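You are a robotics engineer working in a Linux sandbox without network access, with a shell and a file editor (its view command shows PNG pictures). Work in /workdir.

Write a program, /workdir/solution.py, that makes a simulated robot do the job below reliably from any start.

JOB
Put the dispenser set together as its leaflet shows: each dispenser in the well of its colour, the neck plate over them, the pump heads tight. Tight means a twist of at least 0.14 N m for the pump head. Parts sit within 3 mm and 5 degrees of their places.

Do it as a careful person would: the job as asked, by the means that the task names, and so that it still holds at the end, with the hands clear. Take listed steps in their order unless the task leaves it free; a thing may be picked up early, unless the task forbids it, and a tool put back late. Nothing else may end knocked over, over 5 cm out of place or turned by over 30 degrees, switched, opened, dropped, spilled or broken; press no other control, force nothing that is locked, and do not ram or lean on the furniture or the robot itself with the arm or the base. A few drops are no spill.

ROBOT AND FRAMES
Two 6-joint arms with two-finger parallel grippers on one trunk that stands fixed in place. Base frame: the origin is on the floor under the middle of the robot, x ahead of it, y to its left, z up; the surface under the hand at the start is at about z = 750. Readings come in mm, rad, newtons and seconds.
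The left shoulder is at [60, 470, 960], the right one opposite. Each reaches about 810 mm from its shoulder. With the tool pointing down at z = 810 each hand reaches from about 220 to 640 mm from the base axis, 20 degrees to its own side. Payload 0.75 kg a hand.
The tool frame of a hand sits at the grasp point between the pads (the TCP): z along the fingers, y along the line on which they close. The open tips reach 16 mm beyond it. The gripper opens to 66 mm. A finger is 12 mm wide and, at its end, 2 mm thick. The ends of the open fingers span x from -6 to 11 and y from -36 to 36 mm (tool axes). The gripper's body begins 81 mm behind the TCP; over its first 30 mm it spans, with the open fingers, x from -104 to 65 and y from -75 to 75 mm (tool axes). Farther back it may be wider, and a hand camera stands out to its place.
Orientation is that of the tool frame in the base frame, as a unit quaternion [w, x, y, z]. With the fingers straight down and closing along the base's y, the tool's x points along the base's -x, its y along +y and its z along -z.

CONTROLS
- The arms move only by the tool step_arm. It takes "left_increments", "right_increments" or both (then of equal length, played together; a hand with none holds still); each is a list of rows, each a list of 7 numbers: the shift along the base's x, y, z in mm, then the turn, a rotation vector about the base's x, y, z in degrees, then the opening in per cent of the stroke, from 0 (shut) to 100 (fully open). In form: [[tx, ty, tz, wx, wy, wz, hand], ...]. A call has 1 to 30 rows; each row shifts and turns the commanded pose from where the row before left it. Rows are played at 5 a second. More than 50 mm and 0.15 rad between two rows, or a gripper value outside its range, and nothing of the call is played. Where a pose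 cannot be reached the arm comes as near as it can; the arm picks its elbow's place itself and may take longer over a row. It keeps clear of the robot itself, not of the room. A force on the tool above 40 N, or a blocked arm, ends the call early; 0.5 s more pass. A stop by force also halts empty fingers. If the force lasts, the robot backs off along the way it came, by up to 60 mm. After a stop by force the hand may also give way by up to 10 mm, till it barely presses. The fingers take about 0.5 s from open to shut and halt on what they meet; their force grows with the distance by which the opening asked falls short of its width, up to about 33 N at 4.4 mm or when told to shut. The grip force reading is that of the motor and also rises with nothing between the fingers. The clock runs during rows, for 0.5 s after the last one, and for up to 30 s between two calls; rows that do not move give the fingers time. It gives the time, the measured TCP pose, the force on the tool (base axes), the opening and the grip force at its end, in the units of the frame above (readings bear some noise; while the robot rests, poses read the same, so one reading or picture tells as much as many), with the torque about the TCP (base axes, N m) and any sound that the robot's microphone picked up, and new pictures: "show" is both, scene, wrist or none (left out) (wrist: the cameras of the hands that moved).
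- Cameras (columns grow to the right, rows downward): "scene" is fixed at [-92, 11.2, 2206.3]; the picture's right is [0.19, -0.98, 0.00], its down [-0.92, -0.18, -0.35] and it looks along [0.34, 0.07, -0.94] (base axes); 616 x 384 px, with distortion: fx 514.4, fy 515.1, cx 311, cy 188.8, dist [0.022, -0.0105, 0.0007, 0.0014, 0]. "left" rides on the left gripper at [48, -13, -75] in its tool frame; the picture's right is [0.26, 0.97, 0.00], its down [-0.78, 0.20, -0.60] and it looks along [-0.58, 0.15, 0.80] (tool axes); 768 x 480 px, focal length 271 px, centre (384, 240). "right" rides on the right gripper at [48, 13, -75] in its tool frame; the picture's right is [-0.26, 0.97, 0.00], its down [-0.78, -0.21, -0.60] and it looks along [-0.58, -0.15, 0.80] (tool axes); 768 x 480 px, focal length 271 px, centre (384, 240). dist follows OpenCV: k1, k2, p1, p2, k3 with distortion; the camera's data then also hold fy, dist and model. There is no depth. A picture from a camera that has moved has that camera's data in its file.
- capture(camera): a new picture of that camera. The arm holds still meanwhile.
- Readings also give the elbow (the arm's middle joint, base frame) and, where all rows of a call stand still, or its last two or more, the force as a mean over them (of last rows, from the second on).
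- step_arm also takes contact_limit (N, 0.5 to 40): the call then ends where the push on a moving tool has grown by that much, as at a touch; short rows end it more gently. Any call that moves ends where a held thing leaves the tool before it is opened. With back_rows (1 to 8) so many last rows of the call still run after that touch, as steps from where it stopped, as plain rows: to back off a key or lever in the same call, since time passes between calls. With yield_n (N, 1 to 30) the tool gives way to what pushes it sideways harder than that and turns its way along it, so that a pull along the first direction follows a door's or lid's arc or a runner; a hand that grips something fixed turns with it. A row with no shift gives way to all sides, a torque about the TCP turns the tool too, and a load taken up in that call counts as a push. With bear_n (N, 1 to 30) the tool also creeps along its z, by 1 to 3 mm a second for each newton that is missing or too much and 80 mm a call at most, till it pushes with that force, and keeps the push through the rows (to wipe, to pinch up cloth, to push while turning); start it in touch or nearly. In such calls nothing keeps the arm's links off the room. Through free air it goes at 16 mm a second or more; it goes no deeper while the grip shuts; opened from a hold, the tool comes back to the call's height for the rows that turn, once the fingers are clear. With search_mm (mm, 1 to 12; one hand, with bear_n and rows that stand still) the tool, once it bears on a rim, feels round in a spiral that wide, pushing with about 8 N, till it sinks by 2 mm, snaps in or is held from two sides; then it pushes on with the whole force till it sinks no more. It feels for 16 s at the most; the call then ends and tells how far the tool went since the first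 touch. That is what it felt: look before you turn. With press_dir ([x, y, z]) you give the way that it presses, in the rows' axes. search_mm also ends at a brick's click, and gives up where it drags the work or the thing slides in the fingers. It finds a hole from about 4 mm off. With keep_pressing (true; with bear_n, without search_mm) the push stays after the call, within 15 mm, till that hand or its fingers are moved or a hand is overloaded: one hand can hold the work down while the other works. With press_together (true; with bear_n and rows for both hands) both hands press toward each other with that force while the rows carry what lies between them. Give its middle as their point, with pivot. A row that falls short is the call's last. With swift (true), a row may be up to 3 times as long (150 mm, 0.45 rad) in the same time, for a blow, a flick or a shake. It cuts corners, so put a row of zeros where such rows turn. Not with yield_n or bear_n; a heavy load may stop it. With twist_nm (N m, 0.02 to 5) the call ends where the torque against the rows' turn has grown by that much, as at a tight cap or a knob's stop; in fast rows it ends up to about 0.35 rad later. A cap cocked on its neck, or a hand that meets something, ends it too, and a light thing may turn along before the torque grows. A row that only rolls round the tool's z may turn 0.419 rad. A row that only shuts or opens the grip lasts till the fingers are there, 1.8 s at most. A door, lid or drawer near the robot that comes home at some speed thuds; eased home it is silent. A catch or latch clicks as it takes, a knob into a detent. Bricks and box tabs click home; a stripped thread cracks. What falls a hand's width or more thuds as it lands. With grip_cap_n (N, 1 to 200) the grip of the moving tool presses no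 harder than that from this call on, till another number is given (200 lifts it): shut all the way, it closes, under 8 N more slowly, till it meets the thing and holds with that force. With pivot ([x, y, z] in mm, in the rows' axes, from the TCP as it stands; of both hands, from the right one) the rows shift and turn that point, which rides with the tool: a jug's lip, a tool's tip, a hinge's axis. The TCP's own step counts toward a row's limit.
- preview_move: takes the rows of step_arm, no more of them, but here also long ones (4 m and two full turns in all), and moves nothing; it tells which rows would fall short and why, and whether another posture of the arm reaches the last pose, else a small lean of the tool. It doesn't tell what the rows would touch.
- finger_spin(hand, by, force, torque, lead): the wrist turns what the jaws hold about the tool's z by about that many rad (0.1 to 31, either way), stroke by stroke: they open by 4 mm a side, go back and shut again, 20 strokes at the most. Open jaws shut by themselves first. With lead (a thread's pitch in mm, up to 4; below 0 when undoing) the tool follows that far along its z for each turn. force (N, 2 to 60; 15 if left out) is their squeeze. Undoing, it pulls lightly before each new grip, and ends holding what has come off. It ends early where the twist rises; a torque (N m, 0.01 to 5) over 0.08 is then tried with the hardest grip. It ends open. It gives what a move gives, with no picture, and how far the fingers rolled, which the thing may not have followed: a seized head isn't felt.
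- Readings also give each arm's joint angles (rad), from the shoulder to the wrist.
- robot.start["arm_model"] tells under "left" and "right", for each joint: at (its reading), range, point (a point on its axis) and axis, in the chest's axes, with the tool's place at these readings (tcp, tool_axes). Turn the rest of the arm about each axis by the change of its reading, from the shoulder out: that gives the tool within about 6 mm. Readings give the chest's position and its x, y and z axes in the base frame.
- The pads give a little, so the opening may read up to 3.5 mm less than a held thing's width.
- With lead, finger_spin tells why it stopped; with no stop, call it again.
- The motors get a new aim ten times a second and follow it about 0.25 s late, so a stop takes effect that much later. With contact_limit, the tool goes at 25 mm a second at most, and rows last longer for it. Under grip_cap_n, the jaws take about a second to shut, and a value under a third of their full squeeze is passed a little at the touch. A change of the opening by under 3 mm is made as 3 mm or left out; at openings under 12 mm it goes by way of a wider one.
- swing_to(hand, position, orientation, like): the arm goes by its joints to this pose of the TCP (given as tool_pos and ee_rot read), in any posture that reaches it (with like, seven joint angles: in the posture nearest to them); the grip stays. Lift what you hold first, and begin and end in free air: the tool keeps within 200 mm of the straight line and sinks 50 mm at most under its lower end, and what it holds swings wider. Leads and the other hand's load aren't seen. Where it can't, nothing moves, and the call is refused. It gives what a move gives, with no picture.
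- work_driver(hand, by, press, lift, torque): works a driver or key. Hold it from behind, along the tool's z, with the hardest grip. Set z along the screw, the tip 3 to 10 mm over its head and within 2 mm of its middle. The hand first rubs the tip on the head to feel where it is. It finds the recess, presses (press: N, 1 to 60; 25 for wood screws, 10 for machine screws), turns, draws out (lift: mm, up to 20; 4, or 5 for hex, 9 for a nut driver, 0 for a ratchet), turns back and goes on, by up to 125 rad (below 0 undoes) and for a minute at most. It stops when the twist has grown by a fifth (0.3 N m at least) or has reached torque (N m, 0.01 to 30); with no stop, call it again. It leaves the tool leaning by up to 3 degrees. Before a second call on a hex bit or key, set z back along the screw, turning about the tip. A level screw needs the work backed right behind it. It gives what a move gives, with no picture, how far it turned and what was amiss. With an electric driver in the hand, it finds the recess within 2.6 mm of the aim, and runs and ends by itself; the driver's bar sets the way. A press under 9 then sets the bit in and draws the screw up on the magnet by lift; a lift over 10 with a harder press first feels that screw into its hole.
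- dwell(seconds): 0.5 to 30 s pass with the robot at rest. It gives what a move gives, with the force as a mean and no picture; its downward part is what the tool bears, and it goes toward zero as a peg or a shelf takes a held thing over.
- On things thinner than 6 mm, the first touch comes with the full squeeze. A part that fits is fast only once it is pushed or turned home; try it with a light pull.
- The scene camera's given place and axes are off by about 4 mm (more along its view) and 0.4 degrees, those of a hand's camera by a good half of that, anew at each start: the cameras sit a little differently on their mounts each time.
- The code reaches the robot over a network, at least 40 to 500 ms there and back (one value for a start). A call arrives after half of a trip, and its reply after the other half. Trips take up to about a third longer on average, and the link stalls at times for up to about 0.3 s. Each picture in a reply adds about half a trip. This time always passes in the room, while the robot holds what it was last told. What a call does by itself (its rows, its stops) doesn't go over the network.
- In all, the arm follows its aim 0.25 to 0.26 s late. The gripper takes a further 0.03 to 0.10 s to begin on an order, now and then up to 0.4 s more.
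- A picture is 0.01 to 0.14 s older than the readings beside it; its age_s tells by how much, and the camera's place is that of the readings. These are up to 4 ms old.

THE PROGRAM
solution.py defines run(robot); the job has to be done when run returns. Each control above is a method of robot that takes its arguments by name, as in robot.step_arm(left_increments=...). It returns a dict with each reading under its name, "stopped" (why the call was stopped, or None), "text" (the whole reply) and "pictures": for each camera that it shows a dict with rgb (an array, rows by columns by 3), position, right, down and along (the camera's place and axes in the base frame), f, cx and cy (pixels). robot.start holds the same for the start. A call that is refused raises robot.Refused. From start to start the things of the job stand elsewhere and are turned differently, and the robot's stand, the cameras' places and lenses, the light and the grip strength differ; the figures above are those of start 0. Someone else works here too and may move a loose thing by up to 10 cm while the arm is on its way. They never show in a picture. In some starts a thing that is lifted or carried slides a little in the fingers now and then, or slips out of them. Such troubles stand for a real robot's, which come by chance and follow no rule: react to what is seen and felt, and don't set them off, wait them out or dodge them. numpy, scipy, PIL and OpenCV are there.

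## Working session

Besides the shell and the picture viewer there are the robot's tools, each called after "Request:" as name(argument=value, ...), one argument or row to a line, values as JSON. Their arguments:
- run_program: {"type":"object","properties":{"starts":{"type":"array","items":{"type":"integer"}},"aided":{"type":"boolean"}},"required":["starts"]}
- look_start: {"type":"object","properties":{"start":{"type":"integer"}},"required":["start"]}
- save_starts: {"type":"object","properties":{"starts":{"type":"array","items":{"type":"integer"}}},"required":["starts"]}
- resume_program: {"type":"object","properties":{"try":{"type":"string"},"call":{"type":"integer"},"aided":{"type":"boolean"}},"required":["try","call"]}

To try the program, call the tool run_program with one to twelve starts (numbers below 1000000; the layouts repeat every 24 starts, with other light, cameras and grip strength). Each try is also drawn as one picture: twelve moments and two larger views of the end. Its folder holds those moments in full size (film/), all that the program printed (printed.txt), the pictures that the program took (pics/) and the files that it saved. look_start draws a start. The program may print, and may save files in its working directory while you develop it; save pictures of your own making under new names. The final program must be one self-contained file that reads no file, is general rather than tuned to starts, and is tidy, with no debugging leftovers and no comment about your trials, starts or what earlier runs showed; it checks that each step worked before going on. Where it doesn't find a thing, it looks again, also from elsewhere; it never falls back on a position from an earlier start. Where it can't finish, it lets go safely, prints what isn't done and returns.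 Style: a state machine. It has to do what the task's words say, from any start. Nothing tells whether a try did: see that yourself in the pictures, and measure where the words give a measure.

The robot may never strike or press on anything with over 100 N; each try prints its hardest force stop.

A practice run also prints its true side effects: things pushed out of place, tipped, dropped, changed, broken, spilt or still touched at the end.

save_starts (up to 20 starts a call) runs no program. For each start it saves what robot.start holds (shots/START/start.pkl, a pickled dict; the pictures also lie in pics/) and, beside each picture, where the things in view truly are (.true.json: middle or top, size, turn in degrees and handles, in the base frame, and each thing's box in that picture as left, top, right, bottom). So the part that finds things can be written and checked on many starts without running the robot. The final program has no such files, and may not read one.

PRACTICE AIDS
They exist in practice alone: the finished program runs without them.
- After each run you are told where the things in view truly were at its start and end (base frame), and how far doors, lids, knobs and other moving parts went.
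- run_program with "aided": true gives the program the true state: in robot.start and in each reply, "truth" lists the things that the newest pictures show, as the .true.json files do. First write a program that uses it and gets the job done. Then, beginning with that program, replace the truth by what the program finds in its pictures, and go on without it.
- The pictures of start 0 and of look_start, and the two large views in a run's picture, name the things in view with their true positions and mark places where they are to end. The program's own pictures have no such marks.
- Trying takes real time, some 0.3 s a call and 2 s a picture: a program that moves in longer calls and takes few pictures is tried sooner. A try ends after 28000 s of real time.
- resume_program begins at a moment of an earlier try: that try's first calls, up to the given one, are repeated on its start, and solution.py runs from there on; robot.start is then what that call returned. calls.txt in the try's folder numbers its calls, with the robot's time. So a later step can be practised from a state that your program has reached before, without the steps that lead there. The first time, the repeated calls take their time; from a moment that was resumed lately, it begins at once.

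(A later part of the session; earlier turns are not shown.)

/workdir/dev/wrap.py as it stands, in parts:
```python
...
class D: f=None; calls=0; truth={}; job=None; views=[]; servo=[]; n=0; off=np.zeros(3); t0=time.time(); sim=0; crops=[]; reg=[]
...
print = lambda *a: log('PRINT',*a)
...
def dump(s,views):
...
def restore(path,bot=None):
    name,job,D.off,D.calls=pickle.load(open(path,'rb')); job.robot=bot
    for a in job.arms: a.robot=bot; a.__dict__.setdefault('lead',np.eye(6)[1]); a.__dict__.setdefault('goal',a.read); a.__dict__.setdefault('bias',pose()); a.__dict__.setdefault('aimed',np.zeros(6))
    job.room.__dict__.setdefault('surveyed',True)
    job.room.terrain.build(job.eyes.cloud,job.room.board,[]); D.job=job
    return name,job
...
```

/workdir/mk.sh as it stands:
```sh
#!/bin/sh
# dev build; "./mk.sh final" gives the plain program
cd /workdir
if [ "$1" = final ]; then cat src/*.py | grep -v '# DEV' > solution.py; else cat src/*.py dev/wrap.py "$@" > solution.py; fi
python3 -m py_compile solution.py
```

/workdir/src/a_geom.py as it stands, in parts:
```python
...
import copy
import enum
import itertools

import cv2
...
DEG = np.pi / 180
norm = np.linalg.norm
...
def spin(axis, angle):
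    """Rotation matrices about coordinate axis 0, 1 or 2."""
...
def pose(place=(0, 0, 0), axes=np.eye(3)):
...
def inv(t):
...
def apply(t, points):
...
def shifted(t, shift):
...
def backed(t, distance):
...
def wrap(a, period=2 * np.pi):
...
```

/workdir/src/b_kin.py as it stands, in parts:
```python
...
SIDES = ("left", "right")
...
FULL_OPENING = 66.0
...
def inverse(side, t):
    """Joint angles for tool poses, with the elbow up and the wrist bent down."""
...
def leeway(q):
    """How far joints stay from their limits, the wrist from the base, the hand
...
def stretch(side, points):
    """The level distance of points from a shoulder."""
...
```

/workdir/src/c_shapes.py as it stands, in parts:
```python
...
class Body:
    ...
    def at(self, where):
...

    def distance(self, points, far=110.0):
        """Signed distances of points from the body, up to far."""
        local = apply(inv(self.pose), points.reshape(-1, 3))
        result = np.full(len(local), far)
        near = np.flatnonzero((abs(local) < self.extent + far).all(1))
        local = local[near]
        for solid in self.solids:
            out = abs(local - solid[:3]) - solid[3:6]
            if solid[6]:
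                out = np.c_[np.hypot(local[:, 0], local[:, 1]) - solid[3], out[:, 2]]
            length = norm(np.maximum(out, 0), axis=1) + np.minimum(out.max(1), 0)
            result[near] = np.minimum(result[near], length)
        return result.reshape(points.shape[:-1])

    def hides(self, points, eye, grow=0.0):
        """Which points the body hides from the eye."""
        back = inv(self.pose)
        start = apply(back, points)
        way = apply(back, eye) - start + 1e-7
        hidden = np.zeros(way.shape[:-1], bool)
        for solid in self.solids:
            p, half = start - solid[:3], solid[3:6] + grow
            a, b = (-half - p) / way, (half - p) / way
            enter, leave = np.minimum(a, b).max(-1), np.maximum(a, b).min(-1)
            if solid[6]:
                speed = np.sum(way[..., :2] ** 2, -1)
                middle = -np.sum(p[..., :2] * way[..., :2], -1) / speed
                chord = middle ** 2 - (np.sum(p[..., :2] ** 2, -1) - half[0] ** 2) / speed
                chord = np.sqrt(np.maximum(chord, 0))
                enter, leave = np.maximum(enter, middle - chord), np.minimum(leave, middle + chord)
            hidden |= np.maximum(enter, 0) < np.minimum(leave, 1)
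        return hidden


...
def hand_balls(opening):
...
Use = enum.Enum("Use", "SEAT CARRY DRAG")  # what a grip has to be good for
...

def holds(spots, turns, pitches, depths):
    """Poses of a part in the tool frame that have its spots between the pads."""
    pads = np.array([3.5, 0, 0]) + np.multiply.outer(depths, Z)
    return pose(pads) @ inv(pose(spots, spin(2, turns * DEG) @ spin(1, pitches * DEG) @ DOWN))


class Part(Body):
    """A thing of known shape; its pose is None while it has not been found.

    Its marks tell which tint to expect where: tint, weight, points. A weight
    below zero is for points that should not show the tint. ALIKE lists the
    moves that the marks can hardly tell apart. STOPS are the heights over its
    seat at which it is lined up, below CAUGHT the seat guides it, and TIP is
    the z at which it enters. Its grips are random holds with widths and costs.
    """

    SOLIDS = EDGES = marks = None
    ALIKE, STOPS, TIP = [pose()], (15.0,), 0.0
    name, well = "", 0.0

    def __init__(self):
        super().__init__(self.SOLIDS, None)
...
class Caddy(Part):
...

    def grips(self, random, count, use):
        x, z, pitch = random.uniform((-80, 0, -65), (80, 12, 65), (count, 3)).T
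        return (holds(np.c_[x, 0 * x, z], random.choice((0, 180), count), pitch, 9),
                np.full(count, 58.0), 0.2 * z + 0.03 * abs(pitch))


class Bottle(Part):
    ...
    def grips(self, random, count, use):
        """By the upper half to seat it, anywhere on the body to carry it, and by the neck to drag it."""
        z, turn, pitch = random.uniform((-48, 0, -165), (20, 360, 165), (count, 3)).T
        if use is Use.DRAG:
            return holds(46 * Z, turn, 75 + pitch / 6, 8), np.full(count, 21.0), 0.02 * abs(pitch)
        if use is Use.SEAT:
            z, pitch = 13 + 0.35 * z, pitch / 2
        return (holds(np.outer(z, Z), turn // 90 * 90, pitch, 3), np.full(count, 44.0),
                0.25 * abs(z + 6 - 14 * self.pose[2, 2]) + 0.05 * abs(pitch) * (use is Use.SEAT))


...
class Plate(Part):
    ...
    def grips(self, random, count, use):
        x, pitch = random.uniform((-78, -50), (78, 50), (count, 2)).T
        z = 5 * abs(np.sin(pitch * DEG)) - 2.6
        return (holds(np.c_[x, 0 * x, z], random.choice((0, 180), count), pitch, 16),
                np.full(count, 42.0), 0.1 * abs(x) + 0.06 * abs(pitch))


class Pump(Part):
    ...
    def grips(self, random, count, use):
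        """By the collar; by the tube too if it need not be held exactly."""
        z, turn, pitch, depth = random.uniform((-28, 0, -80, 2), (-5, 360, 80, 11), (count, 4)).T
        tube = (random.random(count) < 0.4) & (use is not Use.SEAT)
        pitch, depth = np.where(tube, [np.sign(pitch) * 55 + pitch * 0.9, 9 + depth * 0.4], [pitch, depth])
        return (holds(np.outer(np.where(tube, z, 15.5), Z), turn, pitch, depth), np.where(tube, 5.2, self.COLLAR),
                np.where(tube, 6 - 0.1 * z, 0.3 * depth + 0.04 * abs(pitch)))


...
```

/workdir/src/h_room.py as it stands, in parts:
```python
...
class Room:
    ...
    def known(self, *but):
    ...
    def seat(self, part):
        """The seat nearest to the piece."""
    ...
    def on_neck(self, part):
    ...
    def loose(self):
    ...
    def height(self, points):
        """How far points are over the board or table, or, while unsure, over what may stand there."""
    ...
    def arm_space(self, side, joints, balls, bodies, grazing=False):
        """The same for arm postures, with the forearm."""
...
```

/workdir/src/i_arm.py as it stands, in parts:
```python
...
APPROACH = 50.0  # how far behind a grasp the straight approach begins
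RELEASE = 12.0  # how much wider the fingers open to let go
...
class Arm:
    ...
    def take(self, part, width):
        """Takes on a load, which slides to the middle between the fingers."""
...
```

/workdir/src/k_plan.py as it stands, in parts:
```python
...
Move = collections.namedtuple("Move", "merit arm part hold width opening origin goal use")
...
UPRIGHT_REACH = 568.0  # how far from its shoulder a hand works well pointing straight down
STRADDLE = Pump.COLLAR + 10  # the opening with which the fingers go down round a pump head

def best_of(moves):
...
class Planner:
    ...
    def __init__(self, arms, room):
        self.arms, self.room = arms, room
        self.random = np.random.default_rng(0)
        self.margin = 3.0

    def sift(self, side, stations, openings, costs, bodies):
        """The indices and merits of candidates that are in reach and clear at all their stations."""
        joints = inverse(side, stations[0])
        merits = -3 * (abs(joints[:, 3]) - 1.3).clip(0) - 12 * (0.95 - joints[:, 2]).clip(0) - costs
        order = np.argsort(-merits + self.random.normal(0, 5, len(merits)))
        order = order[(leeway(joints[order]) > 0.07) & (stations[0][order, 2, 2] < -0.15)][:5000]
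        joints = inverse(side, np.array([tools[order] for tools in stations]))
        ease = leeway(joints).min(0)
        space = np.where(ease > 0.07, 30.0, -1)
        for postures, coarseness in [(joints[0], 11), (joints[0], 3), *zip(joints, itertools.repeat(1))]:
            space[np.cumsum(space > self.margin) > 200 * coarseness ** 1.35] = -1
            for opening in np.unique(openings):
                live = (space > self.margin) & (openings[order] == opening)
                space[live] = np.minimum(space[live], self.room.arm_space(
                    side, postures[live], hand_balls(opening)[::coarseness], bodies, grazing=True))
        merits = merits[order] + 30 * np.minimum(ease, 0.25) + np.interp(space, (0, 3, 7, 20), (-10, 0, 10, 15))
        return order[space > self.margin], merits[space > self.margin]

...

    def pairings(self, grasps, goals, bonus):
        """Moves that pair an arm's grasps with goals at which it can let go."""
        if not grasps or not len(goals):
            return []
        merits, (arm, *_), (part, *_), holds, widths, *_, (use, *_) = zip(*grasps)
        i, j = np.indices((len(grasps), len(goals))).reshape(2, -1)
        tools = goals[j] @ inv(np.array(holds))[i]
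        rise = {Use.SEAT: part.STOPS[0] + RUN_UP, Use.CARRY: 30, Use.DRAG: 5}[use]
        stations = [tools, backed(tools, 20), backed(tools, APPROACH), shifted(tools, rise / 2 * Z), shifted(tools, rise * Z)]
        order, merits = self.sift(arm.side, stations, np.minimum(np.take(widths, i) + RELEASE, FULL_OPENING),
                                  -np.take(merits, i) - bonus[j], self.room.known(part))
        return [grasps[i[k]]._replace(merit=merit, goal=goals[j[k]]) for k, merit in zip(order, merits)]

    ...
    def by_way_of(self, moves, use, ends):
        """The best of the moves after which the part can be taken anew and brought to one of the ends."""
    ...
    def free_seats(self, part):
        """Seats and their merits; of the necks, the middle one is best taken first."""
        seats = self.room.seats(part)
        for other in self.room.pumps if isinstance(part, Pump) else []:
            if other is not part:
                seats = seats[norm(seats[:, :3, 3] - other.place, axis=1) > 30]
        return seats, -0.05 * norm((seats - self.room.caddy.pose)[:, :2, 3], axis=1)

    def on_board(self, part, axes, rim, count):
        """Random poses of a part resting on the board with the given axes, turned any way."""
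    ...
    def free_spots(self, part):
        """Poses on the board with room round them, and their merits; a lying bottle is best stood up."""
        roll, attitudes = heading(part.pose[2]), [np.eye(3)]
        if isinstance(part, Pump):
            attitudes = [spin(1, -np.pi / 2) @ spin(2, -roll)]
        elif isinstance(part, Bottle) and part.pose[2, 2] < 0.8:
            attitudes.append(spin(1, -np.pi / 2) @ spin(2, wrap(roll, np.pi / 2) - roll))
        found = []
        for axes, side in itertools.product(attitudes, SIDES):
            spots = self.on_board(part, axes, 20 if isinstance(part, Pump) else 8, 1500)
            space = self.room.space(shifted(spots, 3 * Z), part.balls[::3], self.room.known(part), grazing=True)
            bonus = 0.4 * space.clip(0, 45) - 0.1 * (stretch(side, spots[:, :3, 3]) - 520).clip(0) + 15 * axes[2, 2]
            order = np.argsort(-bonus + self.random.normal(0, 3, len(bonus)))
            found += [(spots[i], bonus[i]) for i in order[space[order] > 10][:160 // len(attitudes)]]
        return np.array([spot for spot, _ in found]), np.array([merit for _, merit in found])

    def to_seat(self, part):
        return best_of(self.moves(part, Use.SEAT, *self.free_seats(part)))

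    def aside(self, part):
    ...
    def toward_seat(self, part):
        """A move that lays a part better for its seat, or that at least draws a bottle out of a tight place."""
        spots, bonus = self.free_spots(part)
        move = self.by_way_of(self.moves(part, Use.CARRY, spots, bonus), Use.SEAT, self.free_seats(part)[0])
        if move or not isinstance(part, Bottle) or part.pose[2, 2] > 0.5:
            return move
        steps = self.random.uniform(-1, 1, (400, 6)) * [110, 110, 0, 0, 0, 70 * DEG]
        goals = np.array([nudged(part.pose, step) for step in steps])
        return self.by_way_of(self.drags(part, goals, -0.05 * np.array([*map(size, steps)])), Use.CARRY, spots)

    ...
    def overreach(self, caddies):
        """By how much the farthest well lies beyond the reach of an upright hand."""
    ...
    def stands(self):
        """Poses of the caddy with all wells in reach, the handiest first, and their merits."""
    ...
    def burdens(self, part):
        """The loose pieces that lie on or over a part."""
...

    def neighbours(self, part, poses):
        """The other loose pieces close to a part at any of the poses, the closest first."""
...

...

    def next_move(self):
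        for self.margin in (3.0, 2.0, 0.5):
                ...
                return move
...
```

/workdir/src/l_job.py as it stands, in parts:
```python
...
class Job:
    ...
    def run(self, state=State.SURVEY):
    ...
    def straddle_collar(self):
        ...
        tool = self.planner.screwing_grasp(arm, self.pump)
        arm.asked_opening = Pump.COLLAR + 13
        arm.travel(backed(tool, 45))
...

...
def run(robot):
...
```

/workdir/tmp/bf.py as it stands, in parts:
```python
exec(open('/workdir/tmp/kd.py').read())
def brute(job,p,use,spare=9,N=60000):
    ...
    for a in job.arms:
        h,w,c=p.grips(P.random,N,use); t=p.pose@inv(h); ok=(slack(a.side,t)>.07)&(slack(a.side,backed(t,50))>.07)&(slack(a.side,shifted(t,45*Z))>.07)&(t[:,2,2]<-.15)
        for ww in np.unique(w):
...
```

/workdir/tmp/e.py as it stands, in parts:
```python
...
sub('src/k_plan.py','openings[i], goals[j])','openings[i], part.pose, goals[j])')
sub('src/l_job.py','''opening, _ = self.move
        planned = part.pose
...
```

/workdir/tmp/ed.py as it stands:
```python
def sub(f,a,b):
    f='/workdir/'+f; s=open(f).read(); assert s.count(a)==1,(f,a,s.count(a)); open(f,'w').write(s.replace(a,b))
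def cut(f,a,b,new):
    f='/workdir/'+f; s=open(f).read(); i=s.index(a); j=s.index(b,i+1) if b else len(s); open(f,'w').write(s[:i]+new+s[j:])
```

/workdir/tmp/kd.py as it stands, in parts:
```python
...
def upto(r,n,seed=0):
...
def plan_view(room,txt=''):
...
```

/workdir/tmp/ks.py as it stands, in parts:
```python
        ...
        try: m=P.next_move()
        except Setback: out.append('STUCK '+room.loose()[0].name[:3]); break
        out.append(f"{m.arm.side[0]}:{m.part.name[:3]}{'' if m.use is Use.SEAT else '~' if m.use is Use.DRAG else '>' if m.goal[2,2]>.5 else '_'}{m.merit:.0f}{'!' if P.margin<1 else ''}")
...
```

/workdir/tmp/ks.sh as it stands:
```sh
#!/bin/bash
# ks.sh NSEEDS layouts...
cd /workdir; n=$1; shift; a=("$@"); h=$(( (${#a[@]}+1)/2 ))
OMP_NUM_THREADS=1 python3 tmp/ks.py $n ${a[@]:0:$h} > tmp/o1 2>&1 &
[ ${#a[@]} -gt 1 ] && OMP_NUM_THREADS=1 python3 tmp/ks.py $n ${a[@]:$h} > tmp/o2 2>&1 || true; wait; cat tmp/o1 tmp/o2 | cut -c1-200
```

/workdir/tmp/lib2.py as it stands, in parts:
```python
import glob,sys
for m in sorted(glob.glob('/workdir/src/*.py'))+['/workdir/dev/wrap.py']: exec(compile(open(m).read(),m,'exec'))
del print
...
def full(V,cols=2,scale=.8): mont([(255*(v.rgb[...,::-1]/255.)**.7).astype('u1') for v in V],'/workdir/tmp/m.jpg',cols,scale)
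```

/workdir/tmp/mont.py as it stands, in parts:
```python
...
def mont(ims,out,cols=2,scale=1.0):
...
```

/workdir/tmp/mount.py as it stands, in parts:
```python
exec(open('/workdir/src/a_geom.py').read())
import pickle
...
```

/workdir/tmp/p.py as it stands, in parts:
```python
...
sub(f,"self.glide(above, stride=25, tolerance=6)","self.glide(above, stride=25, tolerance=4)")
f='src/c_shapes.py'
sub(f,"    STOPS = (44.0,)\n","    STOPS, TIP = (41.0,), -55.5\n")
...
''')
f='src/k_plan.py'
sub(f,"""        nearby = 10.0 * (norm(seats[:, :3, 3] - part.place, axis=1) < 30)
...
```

```bash
cd /workdir && cat > tmp/x.py <<'EOF'
import sys; sys.path.insert(0,'/workdir/tmp')
from ed import *
f='src/c_shapes.py'
s=open('/workdir/'+f).read().replace("def grips(self, random, count, use)","def grips(self, draws, use)"); open('/workdir/'+f,'w').write(s)
sub(f,'''def holds(spots''','''def spread(draws, *ranges):
    """Rows of numbers from 0 to 1, each spread over its range."""
    return [low + draw * (high - low) for draw, (low, high) in zip(draws, ranges)]


def holds(spots''')
sub(f,"Its grips are random holds with widths and costs.","Its grips turn random draws into holds, widths and costs.")
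sub(f,'''        x, z, pitch = random.uniform((-80, 0, -65), (80, 12, 65), (count, 3)).T
        return (holds(np.c_[x, 0 * x, z], random.choice((0, 180), count), pitch, 9),
                np.full(count, 58.0), 0.2 * z + 0.03 * abs(pitch))
''','''        x, z, turn, pitch = spread(draws, (-80, 80), (0, 12), (0, 360), (-65, 65))
        return holds(np.c_[x, 0 * x, z], turn // 180 * 180, pitch, 9), 58 + 0 * x, 0.2 * z + 0.03 * abs(pitch)
''')
sub(f,'''        z, turn, pitch = random.uniform((-48, 0, -165), (20, 360, 165), (count, 3)).T
        if use is Use.DRAG:
            return holds(46 * Z, turn, 75 + pitch / 6, 8), np.full(count, 21.0), 0.02 * abs(pitch)
        if use is Use.SEAT:
            z, pitch = 13 + 0.35 * z, pitch / 2
        return (holds(np.outer(z, Z), turn // 90 * 90, pitch, 3), np.full(count, 44.0),
''','''        heights, pitches = {Use.SEAT: [(-4, 20), (0, 80)], Use.CARRY: [(-48, 20), (0, 165)],
                            Use.DRAG: [(44, 52), (45, 125)]}[use]
        z, turn, pitch, way = spread(draws, heights, (0, 360), pitches, (-1, 1))
        pitch = np.copysign(pitch, way)
        if use is Use.DRAG:
            return holds(np.outer(z, Z), turn, pitch, 8), 21 + 0 * z, 0.5 * (z - 44)
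        return (holds(np.outer(z, Z), turn // 90 * 90, pitch, 3), 44 + 0 * z,
''')
sub(f,'''        x, pitch = random.uniform((-78, -50), (78, 50), (count, 2)).T
''','''        x, turn, pitch = spread(draws, (-78, 78), (0, 360), (-50, 50))
''')
sub(f,'''        return (holds(np.c_[x, 0 * x, z], random.choice((0, 180), count), pitch, 16),
                np.full(count, 42.0), 0.1 * abs(x) + 0.06 * abs(pitch))
''','''        return holds(np.c_[x, 0 * x, z], turn // 180 * 180, pitch, 16), 42 + 0 * x, 0.1 * abs(x) + 0.06 * abs(pitch)
''')
sub(f,'''        z, turn, pitch, depth = random.uniform((-28, 0, -80, 2), (-5, 360, 80, 11), (count, 4)).T
        tube = (random.random(count) < 0.4) & (use is not Use.SEAT)
''','''        z, turn, pitch, depth = spread(draws, (-34, -5), (0, 360), (-80, 80), (2, 11))
        tube = (draws[4] < 0.5) & (use is not Use.SEAT)
''')
f='src/k_plan.py'
cut(f,"    def sift(self","    def pairings",'''    def sift(self, side, stations, openings, costs, bodies, least):
        """The indices, merits and clearances of candidates in reach that have the least room at all their stations."""
        joints = inverse(side, stations[0])
        merits = -3 * (abs(joints[:, 3]) - 1.3).clip(0) - 12 * (0.95 - joints[:, 2]).clip(0) - costs
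        order = np.argsort(-merits + self.random.normal(0, 5, len(merits)))
        order = order[(leeway(joints[order]) > 0.07) & (stations[0][order, 2, 2] < -0.15)][:5000]
        joints = inverse(side, np.array([tools[order] for tools in stations]))
        ease = leeway(joints).min(0)
        space = np.where(ease > 0.07, 30.0, least)
        for postures, coarseness in [(joints[0], 11), (joints[0], 3), *zip(joints, itertools.repeat(1))]:
            space[np.cumsum(space > least) > 200 * coarseness ** 1.35] = least
            for opening in np.unique(openings):
                live = (space > least) & (openings[order] == opening)
                space[live] = np.minimum(space[live], self.room.arm_space(
                    side, postures[live], hand_balls(opening)[::coarseness], bodies, grazing=True))
        merits = merits[order] + 30 * np.minimum(ease, 0.25) + np.interp(space, (0, 3, 7, 20), (-10, 0, 10, 15))
        return order[space > least], merits[space > least], space[space > least]

    def grasps(self, arm, part, starts, use):
        """Moves, still without a goal, by which the arm can take the part at one of the poses.

        Where few are found, the search closes in on those with the most room.
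        """
        draws = self.random.random((7, 30000))
        for allowance in (5, 2, 0):
            holds, widths, costs = part.grips(draws, use)
            origins = starts[(draws[5] * len(starts)).astype(int)]
            openings = np.minimum(widths + 9 + 5 * np.floor(3 * draws[6]), FULL_OPENING)
            tools = origins @ inv(holds)
            stations = [*(backed(tools, distance) for distance in (0, 15, 32, APPROACH)), shifted(tools, 45 * Z)]
            order, merits, space = self.sift(arm.side, stations, openings, costs - 0.4 * (openings - widths),
                                             self.room.known(part), self.margin - allowance)
            for width in np.unique(widths):
                balls = hand_balls(width)
                squeeze = part.at(pose()).distance(apply(inv(holds[order]), balls[:, :3])) - 2 * balls[:, 3].clip(0, 4)
                space[(squeeze.min(1) < -0.5) & (widths[order] == width)] = -np.inf
            if np.sum(space > self.margin) > 60 or not len(order):
                break
            best = self.random.choice(order[np.argsort(-space)[:40]], 2000)
            draws = (draws[:, best] + self.random.normal(0, 0.03, (7, len(best)))).clip(0, 0.999)
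        return [Move(merit, arm, part, holds[i], widths[i], openings[i], origins[i], None, use)
                for i, merit in zip(order[space > self.margin], merits[space > self.margin])]

''')
sub(f,"""        order, merits = self.sift(arm.side, stations, np.minimum(np.take(widths, i) + RELEASE, FULL_OPENING),
                                  -np.take(merits, i) - bonus[j], self.room.known(part))
""","""        order, merits, _ = self.sift(arm.side, stations, np.minimum(np.take(widths, i) + RELEASE, FULL_OPENING),
                                     -np.take(merits, i) - bonus[j], self.room.known(part), self.margin)
""")
sub(f,"attitudes = [spin(1, -np.pi / 2) @ spin(2, -roll)]","attitudes = spin(1, -np.pi / 2) @ spin(2, np.array([-100, -50, 0, 50, 100]) * DEG)")
cut(f,"    def neighbours(self","    def next_move",'''    def make_room(self, part, poses, plan):
        """A move aside of a loose piece that lies near the part's poses and keeps the plan from working."""
        points = apply(poses, part.balls[:, :3])
        near = {other: other.distance(points).min() for other in self.room.loose() if other is not part}
        hidden, culprit = {}, None
        for other in sorted(near, key=near.get):
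            if not culprit and near[other] < 100:
                hidden[other], other.pose = other.pose, None
                culprit = plan() and other
        for other, other.pose in hidden.items():
            pass
        return culprit and self.aside((self.burdens(culprit) or [culprit])[0])

    def onward(self, part):
        return self.to_seat(part) or self.toward_seat(part)

    def options(self):
        """Moves that bring the job on, from the most direct to those that only make room."""
        room = self.room
        due = [part for part in room.loose() if type(part) is type(room.loose()[0])]
        free = [part for part in due if not self.burdens(part)]
        if isinstance(due[0], Pump) and self.overreach(room.caddy.pose) > 0:
            goals, bonus = self.stands()
            slide = functools.partial(self.drags, room.caddy, goals, bonus)
            yield best_of(slide()) or self.make_room(room.caddy, np.r_[[room.caddy.pose], goals[:5]], slide)
            return
        if isinstance(due[0], Pump):
            yield best_of(map(self.to_seat, free))
        side = min(SIDES, key=lambda side: sum(stretch(side, part.place) for part in due))
        free.sort(key=lambda part: (part.pose[2, 2] > 0.5, -stretch(side, room.seat(part)[:3, 3])))
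        yield from map(self.onward, free)
        for part in due:
            yield from map(self.aside, self.burdens(part))
            yield self.make_room(part, part.pose, functools.partial(self.onward, part))

''')
sub(f,"""        for other, other.pose in hidden.items():
            pass
""","""        for other in hidden:
            other.pose = hidden[other]
""")
sub(f,"""        for other in self.room.pumps if isinstance(part, Pump) else []:
            if other is not part:
""","""        for other in self.room.known(part):
            if self.room.on_neck(other):
""")
sub('src/a_geom.py',"import enum\n","import enum\nimport functools\n")
sub('src/l_job.py',"Pump.COLLAR + 13","STRADDLE")
sub('tmp/bf.py',"p.grips(P.random,N,use)","p.grips(P.random.random((7,N)),use)")
EOF
python3 tmp/x.py;  tmp/ks.sh 1 {0..11}
```

```text
0 66s l:pur>73 r:pur44 l:ora45 l:tea47 l:pum_64 l:nec38 l:cad~-12 l:pum43 r:pum36 r:pum9!
1 40s l:pur47 l:ora39 l:tea39 r:nec41 r:cad~-28 l:pum43 r:pum33 STUCK pum
2 40s l:pur43 l:ora52 l:tea49 l:nec44 l:pum38 r:pum37 l:pum_46 l:pum40
3 75s l:pur47 l:ora50 l:tea48 l:nec32 l:cad~-19 r:pum37 l:pum_49 l:pum41 r:pum_8! l:pum34
4 60s l:tea44 l:pur49 l:ora51 l:pum_62 r:nec31 l:pum40 l:pum_50 l:pum36 STUCK pum
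5 36s l:pur42 l:ora51 l:tea49 l:pum_57 r:nec38 l:pum42 r:pum33 r:pum_52 r:pum32
6 112s l:tea~45 l:tea>71 l:pur47 l:ora51 l:tea49 l:pum_53 l:pum_42 l:nec32 l:cad~-12 l:pum39 l:pum35 l:pum31
7 46s l:ora34 l:pur36 l:tea49 l:nec42 l:cad~-18 r:pum34 r:pum_52 r:pum40 l:pum_44 l:pum39
8 72s r:pur47 l:tea48 l:ora_66 l:ora35 r:nec40 l:pum_62 l:cad~-11 l:pum43 r:pum33 r:pum_42 l:pum41
9 106s l:ora47 l:tea47 l:pur48 l:pum_62 r:nec42 l:cad~-8 l:pum40 r:pum_34 r:pum39 STUCK pum
10 48s l:tea~36 l:tea_50 r:tea32 l:pur49 l:ora52 l:pum_63 l:nec33 l:pum41 r:pum9 r:pum_56 l:pum39
11 60s l:tea~34 l:tea_48 r:tea25 l:pur47 l:ora50 l:pum_60 l:nec41 l:cad~-5 l:pum43 l:pum_42 l:pum40 r:pum_55 r:pum37
```

```bash
cd /workdir && python3 - <<'EOF'
import sys; sys.path.insert(0,'/workdir/tmp')
from ed import *
sub('tmp/ks.py',"room.loose()[0].name[:3]); break","room.loose()[0].name[:3]); room.terrain.field=None; pickle.dump(('choose',job,D.off,0),open(f'/workdir/tmp/jobs/s{r}.pkl','wb')); break")
EOF
tmp/ks.sh 1 1 4 9 >/dev/null; cat > tmp/x.py <<'EOF'
exec(open('/workdir/tmp/kd.py').read())
L=[]
for r in (1,4,9):
    job,room,P=upto(f's{r}',0); p=room.loose()[0]; L.append(plan_view(room,r))
    for P.margin in (3,.5):
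        g=P.grasps(job.arms[1],p,p.pose[None],Use.CARRY); sp=P.free_spots(p); m=P.pairings(g,*sp)
        print(r,P.margin,len(g),len(sp[0]),len(m),'seat grasps',[len(P.grasps(a,p,P.free_seats(p)[0],Use.SEAT)) for a in job.arms],bool(P.by_way_of(m,Use.SEAT,P.free_seats(p)[0])))
mont(L,'/workdir/tmp/m.jpg',3,.5)
EOF
python3 tmp/x.py
```

```text
1 3 105 320 0 seat grasps [95, 2] False
1 0.5 117 320 0 seat grasps [127, 19] False
4 3 0 320 0 seat grasps [102, 88] False
4 0.5 101 320 3 seat grasps [135, 63] False
9 3 0 320 0 seat grasps [92, 2] False
9 0.5 17 320 30 seat grasps [132, 0] False
```

```bash
cd /workdir && cat > tmp/y.py <<'EOF'
import sys; sys.path.insert(0,'/workdir/tmp')
from ed import *
f='src/k_plan.py'
cut(f,"        found = []\n","    def to_seat",'''        spots = np.vstack([self.on_board(part, axes, 20 if isinstance(part, Pump) else 8, 4000 // len(attitudes))
                           for axes in attitudes])
        space = self.room.space(shifted(spots, 3 * Z), part.balls[::3], self.room.known(part), grazing=True)
        return spots[space > 10], (0.4 * space.clip(0, 45) + 15 * spots[:, 2, 2])[space > 10]

''')
sub(f,"        i, j = np.indices((len(grasps), len(goals))).reshape(2, -1)\n","        i, j = np.divmod(self.random.permutation(len(grasps) * len(goals))[:40000], len(goals))\n")
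cut(f,"    def onward(self","    def options",'''    def onward(self, part):
        """The move to the part's seat, unless that is so cramped that a detour is better."""
        move = self.to_seat(part)
        return move if move and (move.merit > HANDY or part in self.moved) else self.toward_seat(part) or move

''')
sub(f,"            yield best_of(map(self.to_seat, free))\n","            yield best_of(move for move in map(self.to_seat, free) if move and move.merit > HANDY)\n")
sub(f,"        self.margin = 3.0\n","        self.margin, self.moved = 3.0, []\n")
sub(f,"STRADDLE =","HANDY = 24.0  # the merit below which a move is cramped\nSTRADDLE =")
sub(f,"""            yield self.make_room(part, part.pose, functools.partial(self.onward, part))
""","""            yield self.make_room(part, part.pose, functools.partial(self.onward, part))
        yield from (self.aside(part) for part in free if part not in self.moved[-2:])
""")
sub(f,"""                return move
        raise""","""                self.moved.append(move.part)
                return move
        raise""")
sub('dev/wrap.py',"    job.room.__dict__.setdefault('surveyed',True)\n","    job.room.__dict__.setdefault('surveyed',True); job.planner.__dict__.setdefault('moved',[])\n")
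EOF
python3 tmp/y.py; python3 tmp/x.py;  tmp/ks.sh 1 {0..11}
```

```text
1 3 105 1850 0 seat grasps [114, 2] False
1 0.5 70 1933 1 seat grasps [124, 17] False
4 3 0 1704 0 seat grasps [99, 98] False
4 0.5 61 1669 53 seat grasps [126, 112] False
9 3 0 1248 0 seat grasps [103, 0] False
9 0.5 15 1137 73 seat grasps [124, 10] True
Still running in the background as job /tmp/bash_jobs.1000/40dc22f52e04 (pid 6805).
```

```bash
cd /workdir && kill -- -$(cat /tmp/bash_jobs.1000/40dc22f52e04/pid); cat tmp/o1 tmp/o2; python3 - <<'EOF'
import sys; sys.path.insert(0,'/workdir/tmp')
from ed import *
sub('src/k_plan.py',"spin(2, np.array([-100, -50, 0, 50, 100]) * DEG)","spin(2, np.array([-25, 0, 25]) * DEG - roll)")
sub('src/k_plan.py',"""        return spots[space > 10], (0.4 * space.clip(0, 45) + 15 * spots[:, 2, 2])[space > 10]
""","""        bonus = 0.4 * space.clip(0, 45) + 15 * spots[:, 2, 2] - isinstance(part, Pump) * self.room.height(spots[:, :3, 3])
        return spots[space > 10], bonus[space > 10]
""")
EOF
python3 tmp/x.py; cat > tmp/y.py <<'EOF'
exec(open('/workdir/tmp/kd.py').read())
import cProfile,pstats
cProfile.run("upto(5,8)",'/tmp/prof'); pstats.Stats('/tmp/prof').sort_stats('cumtime').print_stats(22)
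EOF
python3 tmp/y.py | grep -E "src|numpy|method" | awk '{print $1,$2,$4,$NF}' | sed 's/\/.*\///'
```

```text
0 80s l:pur>76 r:pur47 l:ora42 l:tea47 l:pum_64 l:nec38 l:cad~-12 l:pum40 r:pum36 r:pum_40 r:pum31
1 50s l:pur47 l:ora41 l:tea37 r:nec42 r:cad~-28 l:pum44 r:pum33 STUCK pum
2 51s l:pur43 l:ora52 l:tea49 l:nec44 l:pum38 r:pum37 l:pum_35 l:pum36
3 108s l:pur47 l:ora50 l:tea48 l:nec32 l:cad~-20 r:pum37 r:pum_44 l:pum_43 l:pum41 r:pum_32 l:pum33
4 129s l:tea44 l:pur49 l:ora52 l:pum_62 r:nec31 l:pum41 l:pum_63 l:pum35 r:pum_8! l:pum35
5 54s l:pur42 l:ora51 l:tea49 l:pum_56 r:nec38 l:pum44 r:pum34 r:pum_52 l:pum41
6 155s l:tea~49 l:tea_39 l:tea36 l:pur47 l:ora51 l:pum_51 l:nec>72 l:nec45 l:cad~-15 l:pum38 l:pum30 r:pum_55 r:pum_48! r:pum35
7 60s l:ora34 l:pur38 l:tea49 l:nec43 l:cad~-18 r:pum34 r:pum_56 r:pum41 r:pum_57 l:pum41
8 106s r:pur47 l:ora_43 r:ora26 l:tea48 r:nec39 l:pum_63 l:cad~-10 l:pum41 r:pum33 r:pum_50 r:pum35
9 101s l:ora47 l:tea48 l:pur49 l:pum_62 r:nec42 l:cad~-8 l:pum43 r:pum_42 r:pum40 r:pum_26 l:pum31
1 3 105 2041 123 seat grasps [133, 78] False
1 0.5 63 2002 141 seat grasps [160, 70] True
4 3 0 1679 0 seat grasps [99, 99] False
4 0.5 79 1633 176 seat grasps [130, 87] True
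9 3 0 1167 0 seat grasps [103, 0] False
9 0.5 14 1171 139 seat grasps [116, 0] True
1 0.000 56.744 builtins.exec}
8 0.000 56.133 k_plan.py:234(next_move)
19 0.001 56.133 k_plan.py:214(options)
15 0.011 47.319 k_plan.py:79(moves)
49 0.285 45.235 k_plan.py:23(sift)
1893 0.475 44.135 h_room.py:95(space)
945 0.027 43.137 h_room.py:107(arm_space)
17261 12.353 40.865 c_shapes.py:72(distance)
30 0.113 32.727 k_plan.py:41(grasps)
11 0.001 27.926 k_plan.py:122(to_seat)
5 0.000 26.558 k_plan.py:209(onward)
282156 21.970 21.970 objects}
30 0.045 14.581 k_plan.py:66(pairings)
51243 0.065 12.978 objects}
51243 0.037 12.913 _methods.py:41(_amax)
89/83 0.001 12.277 builtins.max}
17k_plan.py:11(best_of)
6 0.000 12.276 k_plan.py:225(<genexpr>)
2 0.000 11.105 k_plan.py:125(aside)
```

```bash
cd /workdir && cat > tmp/x.py <<'EOF'
import sys; sys.path.insert(0,'/workdir/tmp')
from ed import *
cut('src/c_shapes.py',"        local = apply(inv(self.pose), points.reshape(-1, 3))","    def hides",'''        local = np.float32(self.pose[:3, :3].T @ (points.reshape(-1, 3) - self.place).T)
        result = np.full(local.shape[1], far)
        near = np.flatnonzero((abs(local) < self.extent[:, None] + far).all(0))
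        local = local.take(near, 1)
        for solid in np.float32(self.solids):
            out = abs(local - solid[:3, None]) - solid[3:6, None]
            if solid[6]:
                out = np.array([norm(local[:2], axis=0) - solid[3], out[2]])
            result[near] = np.minimum(result[near], norm(np.maximum(out, 0), axis=0) + np.minimum(out.max(0), 0))
        return result.reshape(points.shape[:-1])

''')
sub('src/c_shapes.py',"far=110.0","far=100.0")
EOF
python3 tmp/x.py; time tmp/ks.sh 2 {0..11}
```

```text
0 30s l:pur>76 r:pur47 l:ora42 l:tea47 l:pum_50 l:nec37 l:cad~-13 l:pum42 r:pum36 r:pum_34 r:pum40
0 30s l:pur>72 r:pur47 l:ora44 l:tea47 l:pum_50 l:nec37 l:cad~-13 r:pum38 l:pum38 r:pum_40 r:pum39
1 23s l:pur47 l:ora41 l:tea37 r:nec42 r:cad~-28 l:pum44 r:pum33 r:pum_24 l:pum_28 l:pum41
1 21s l:pur47 l:ora38 l:tea37 r:nec41 r:cad~-28 l:pum44 r:pum33 r:pum_23 l:pum_32 l:pum41
2 17s l:pur43 l:ora52 l:tea49 l:nec44 l:pum38 r:pum37 l:pum_29 l:pum41
2 18s l:pur44 l:ora52 l:tea49 l:nec44 r:pum37 l:pum36 l:pum_29 l:pum41
3 29s l:pur47 l:ora50 l:tea48 l:nec32 l:cad~-20 r:pum37 r:pum_39 r:pum26 r:pum_21 l:pum12
3 23s l:pur47 l:ora50 l:tea48 l:nec32 l:cad~-20 r:pum37 r:pum_19 l:pum40 r:pum_42 r:pum_35 l:pum39
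4 28s l:tea44 l:pur49 l:ora52 l:pum_47 r:nec31 l:pum43 l:pum_45 l:pum40 r:pum_25 l:pum35
4 22s l:tea44 l:pur49 l:ora52 l:pum_47 l:nec31 l:pum35 l:pum_43 l:pum41 r:pum_23 r:pum16
5 20s l:pur42 l:ora51 l:tea49 l:pum_42 r:nec38 l:pum44 r:pum35 r:pum_42 l:pum41
5 18s l:pur41 l:ora51 l:tea49 l:pum_43 r:nec38 l:pum42 r:pum35 r:pum_41 l:pum41
6 37s l:tea~49 l:tea_39 l:tea36 l:pur47 l:ora51 l:pum_36 l:nec32 r:cad~-13 l:pum40 l:pum28 r:pum_34 l:pum41
6 42s l:tea~47 l:tea_51 l:tea35 l:pur47 l:ora51 l:pum_39 l:pum_39 l:nec32 r:cad~-13 l:pum44 l:pum41 r:pum24
7 23s l:ora34 l:pur38 l:tea49 l:nec43 l:cad~-18 r:pum34 r:pum_43 r:pum41 r:pum_45 l:pum41
7 22s l:ora29 l:pur36 l:tea49 l:nec43 l:cad~-18 r:pum36 r:pum_39 r:pum39 r:pum_44 l:pum38
8 39s r:pur47 l:ora_43 r:ora26 l:tea48 r:nec39 l:pum_50 l:cad~-17 r:pum35 l:pum23 r:pum_31 r:pum_30 l:pum36
8 35s r:pur47 l:tea48 l:ora_66 l:ora34 r:nec40 l:pum_49 l:cad~-9 l:pum43 r:pum31 r:pum_17 l:pum40
9 42s l:ora47 l:tea48 l:pur49 l:pum_48 l:nec42 l:cad~-8 l:pum44 r:pum_22 l:pum40 r:pum_13! l:pum39
9 27s l:ora47 l:tea48 l:pur49 l:pum_48 l:nec41 l:cad~-10 l:pum43 r:pum_4 r:pum35 r:pum_27 l:pum39
10 37s l:tea~49 l:tea_58 r:tea41 l:pur49 l:ora51 l:pum_50 l:nec32 l:pum43 r:pum_48 l:pum41 r:pum_48 l:pum_43 l:pum41
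10 29s l:tea~52 l:tea_62 l:tea38 l:pur49 l:ora51 l:pum_47 l:nec31 l:pum36 l:pum_50 l:pum41 r:pum_47 r:pum39
11 31s l:tea~29 l:tea_40 r:tea24 l:pur47 l:ora51 l:pum_46 l:nec41 l:cad~-6 l:pum43 l:pum_38 l:pum41 r:pum_40 l:pum40
11 36s l:tea~36 l:tea_44 l:tea35 l:pur47 l:ora51 l:pum_46 l:nec41 l:cad~-5 l:pum44 r:pum_39 r:pum37 r:pum_23 l:pum40
real	6m43.883s
user	11m17.949s
sys	0m3.328s
```

```bash
cd /workdir && ./mk.sh && cp -r src bak/src5
```

```text
(no output)
```

Request:
run_program(
  starts=[60,61,62],
  aided=true,
)

```text
start 60: the program ran to its end; ended at 2156 s after 1301 calls; force stops 0; side effects: none; picture: runs/028_start60/film.png
truly, at the start (base frame, mm): dispenser caddy middle [447.0, 0.0, 779.0], turned -90.0 degrees; shampoo dispenser middle [377.0, 190.0, 814.0], turned -119.0 degrees; shower gel dispenser middle [286.0, 132.0, 814.0], turned 36.0 degrees; body lotion dispenser middle [510.0, 134.0, 814.0], turned 20.0 degrees; neck plate middle [339.0, -51.0, 762.0], turned -65.0 degrees; pump head middle [282.0, -234.0, 776.0], turned 172.0 degrees; pump head middle [372.0, -75.0, 777.0], turned 50.0 degrees; pump head middle [422.0, -168.0, 775.0], turned -159.0 degrees; work board middle [402.0, 0.0, 785.0], turned -90.0 degrees; blue towel middle [387.0, -412.0, 771.0], its own corners [[393.0, -367.0, 753.0], [461.0, -479.0, 753.0], [392.0, -530.0, 758.0], [284.0, -327.0, 754.0]], 29% lying open
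truly, at the end (base frame, mm): dispenser caddy middle [371.0, 30.0, 779.0], turned -91.0 degrees; shampoo dispenser middle [372.0, 88.0, 822.0], turned -2.0 degrees; shower gel dispenser middle [371.0, 30.0, 822.0], turned 179.0 degrees; body lotion dispenser middle [371.0, -27.0, 822.0], turned -92.0 degrees; neck plate middle [370.0, 30.0, 858.0], turned 89.0 degrees; pump head middle [372.0, 93.0, 857.0], turned 178.0 degrees; pump head middle [372.0, 34.0, 857.0], turned 164.0 degrees; pump head middle [373.0, -24.0, 857.0], turned 149.0 degrees; blue towel middle [387.0, -412.0, 771.0], its own corners [[393.0, -367.0, 753.0], [461.0, -479.0, 753.0], [392.0, -530.0, 758.0], [284.0, -327.0, 754.0]], 29% lying open; yellow t-shirt middle [373.0, 574.0, 784.0], its own corners (two of the hem, then the upper outer ends) [[277.0, 542.0, 753.0], [369.0, 539.0, 751.0], [442.0, 502.0, 754.0], [339.0, 669.0, 751.0]], the middle of its top edge [468.0, 614.0, 761.0], 23% lying open; dispenser set leaflet middle [585.0, 485.0, 883.0], turned -90.0 degrees

start 61: the program ran to its end; ended at 2274 s after 1337 calls; force stops 0; side effects: none; picture: runs/028_start61/film.png
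truly, at the start (base frame, mm): dispenser caddy middle [397.0, -50.0, 779.0], turned -90.0 degrees; shampoo dispenser middle [242.0, 25.0, 814.0], turned 1.0 degrees; shower gel dispenser middle [316.0, 158.0, 814.0], turned -149.0 degrees; body lotion dispenser middle [422.0, 85.0, 814.0], turned -30.0 degrees; neck plate middle [284.0, -127.0, 762.0], turned -85.0 degrees; pump head middle [302.0, -224.0, 778.0], turned -101.0 degrees; pump head middle [327.0, -98.0, 775.0], turned -31.0 degrees; pump head middle [352.0, -155.0, 770.0], turned -14.0 degrees; work board middle [352.0, -50.0, 785.0], turned -90.0 degrees; white box middle [612.0, -200.0, 825.0], turned -93.0 degrees; blue towel middle [337.0, -462.0, 771.0], its own corners [[343.0, -417.0, 753.0], [411.0, -529.0, 753.0], [342.0, -580.0, 758.0], [234.0, -377.0, 754.0]], 29% lying open; thick USB cable middle [720.0, 16.0, 759.0]; dispenser set leaflet middle [536.0, 452.0, 883.0], turned -90.0 degrees
truly, at the end (base frame, mm): dispenser caddy middle [385.0, -31.0, 779.0], turned -86.0 degrees; shampoo dispenser middle [380.0, 27.0, 822.0], turned -86.0 degrees; shower gel dispenser middle [384.0, -31.0, 822.0], turned -87.0 degrees; body lotion dispenser middle [388.0, -89.0, 822.0], turned -87.0 degrees; neck plate middle [384.0, -32.0, 858.0], turned 93.0 degrees; pump head middle [386.0, -27.0, 857.0], turned 156.0 degrees; pump head middle [390.0, -85.0, 857.0], turned 158.0 degrees; pump head middle [383.0, 23.0, 857.0], turned 32.0 degrees; blue towel middle [337.0, -462.0, 771.0], its own corners [[343.0, -417.0, 753.0], [411.0, -529.0, 753.0], [342.0, -580.0, 758.0], [234.0, -377.0, 754.0]], 29% lying open; yellow t-shirt middle [323.0, 524.0, 784.0], its own corners (two of the hem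, then the upper outer ends) [[227.0, 492.0, 753.0], [319.0, 489.0, 751.0], [392.0, 452.0, 754.0], [289.0, 619.0, 751.0]], the middle of its top edge [418.0, 564.0, 761.0], 23% lying open; dispenser set leaflet middle [536.0, 452.0, 883.0], turned -90.0 degrees; work board middle [352.0, -50.0, 785.0], turned -90.0 degrees

start 62: the program ran to its end; ended at 2150 s after 1123 calls; force stops 0; side effects: none; picture: runs/028_start62/film.png
truly, at the start (base frame, mm): dispenser caddy middle [397.0, -50.0, 779.0], turned -90.0 degrees; shampoo dispenser middle [342.0, 117.0, 814.0], turned 18.0 degrees; shower gel dispenser middle [257.0, 120.0, 814.0], turned -50.0 degrees; body lotion dispenser middle [354.0, 191.0, 814.0], turned 0.0 degrees; neck plate middle [298.0, -189.0, 762.0], turned -2.0 degrees; pump head middle [230.0, -115.0, 770.0], turned 125.0 degrees; pump head middle [245.0, -231.0, 784.0], turned -150.0 degrees; pump head middle [370.0, -328.0, 762.0], turned -113.0 degrees; work board middle [352.0, -50.0, 785.0], turned -90.0 degrees; blue towel middle [337.0, -462.0, 771.0], its own corners [[343.0, -417.0, 753.0], [411.0, -529.0, 753.0], [342.0, -580.0, 758.0], [234.0, -377.0, 754.0]], 29% lying open; white box middle [612.0, -200.0, 825.0], turned -93.0 degrees; thick USB cable middle [720.0, 16.0, 759.0]
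truly, at the end (base frame, mm): dispenser caddy middle [398.0, -50.0, 779.0], turned -90.0 degrees; shampoo dispenser middle [398.0, 9.0, 822.0], turned -92.0 degrees; shower gel dispenser middle [398.0, -49.0, 822.0], turned 180.0 degrees; body lotion dispenser middle [398.0, -107.0, 822.0], turned -1.0 degrees; neck plate middle [399.0, -49.0, 858.0], turned 90.0 degrees; pump head middle [401.0, -45.0, 857.0], turned 141.0 degrees; pump head middle [399.0, 13.0, 857.0], turned 176.0 degrees; pump head middle [400.0, -103.0, 857.0], turned 154.0 degrees; blue towel middle [337.0, -462.0, 771.0], its own corners [[343.0, -417.0, 753.0], [411.0, -529.0, 753.0], [342.0, -580.0, 758.0], [234.0, -377.0, 754.0]], 29% lying open; yellow t-shirt middle [323.0, 524.0, 784.0], its own corners (two of the hem, then the upper outer ends) [[227.0, 492.0, 753.0], [319.0, 489.0, 751.0], [392.0, 452.0, 754.0], [289.0, 619.0, 751.0]], the middle of its top edge [418.0, 564.0, 761.0], 23% lying open; dispenser set leaflet middle [533.0, 451.0, 883.0], turned -91.0 degrees; work board middle [353.0, -50.0, 785.0], turned -90.0 degrees
```

```bash
cd /workdir; python3 tmp/st.py 028 900; grep -h "^reg" runs/028*/log.txt
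```

```text
60 call 1301 sim 2155.6 real 2755 cpu 184 
   l:pur l:ora l:tea l:pum r:nec l:cad slide l:pum screw r:pumx3 screw r:pumx3 screw [!The set is put together.@1289]
61 call 1337 sim 2274.0 real 2880 cpu 207 
   r:pur l:ora l:tea [!PICK: hand did not get to teal@225] l:tea r:pum [!LIFT: pump head does not lie in fingers as it should@392] put_back r:pum [!RELEASE: pump head is not where it was@504] r:nec r:pum l:cad slide l:pum screw l:pum screw r:pum screw [!The set is put together.@1322]
62 call 1123 sim 2149.9 real 2556 cpu 155 
   l:pur l:ora l:tea r:pum r:nec r:pum screw l:pum screw [!SCREW: hand did not get to pump head's collar@641] screw r:pum l:pum screw [!The set is put together.@1106]
reg [52.9 61.8 72.3  0.5  1.1  2.2  1.7  3.   5.6]
reg [51.8 61.7 70.5  0.4  1.1  1.9  1.1  2.6  5.2]
reg [55.6 66.9 74.8  1.   1.9  2.9  2.1  4.2  7. ]
```

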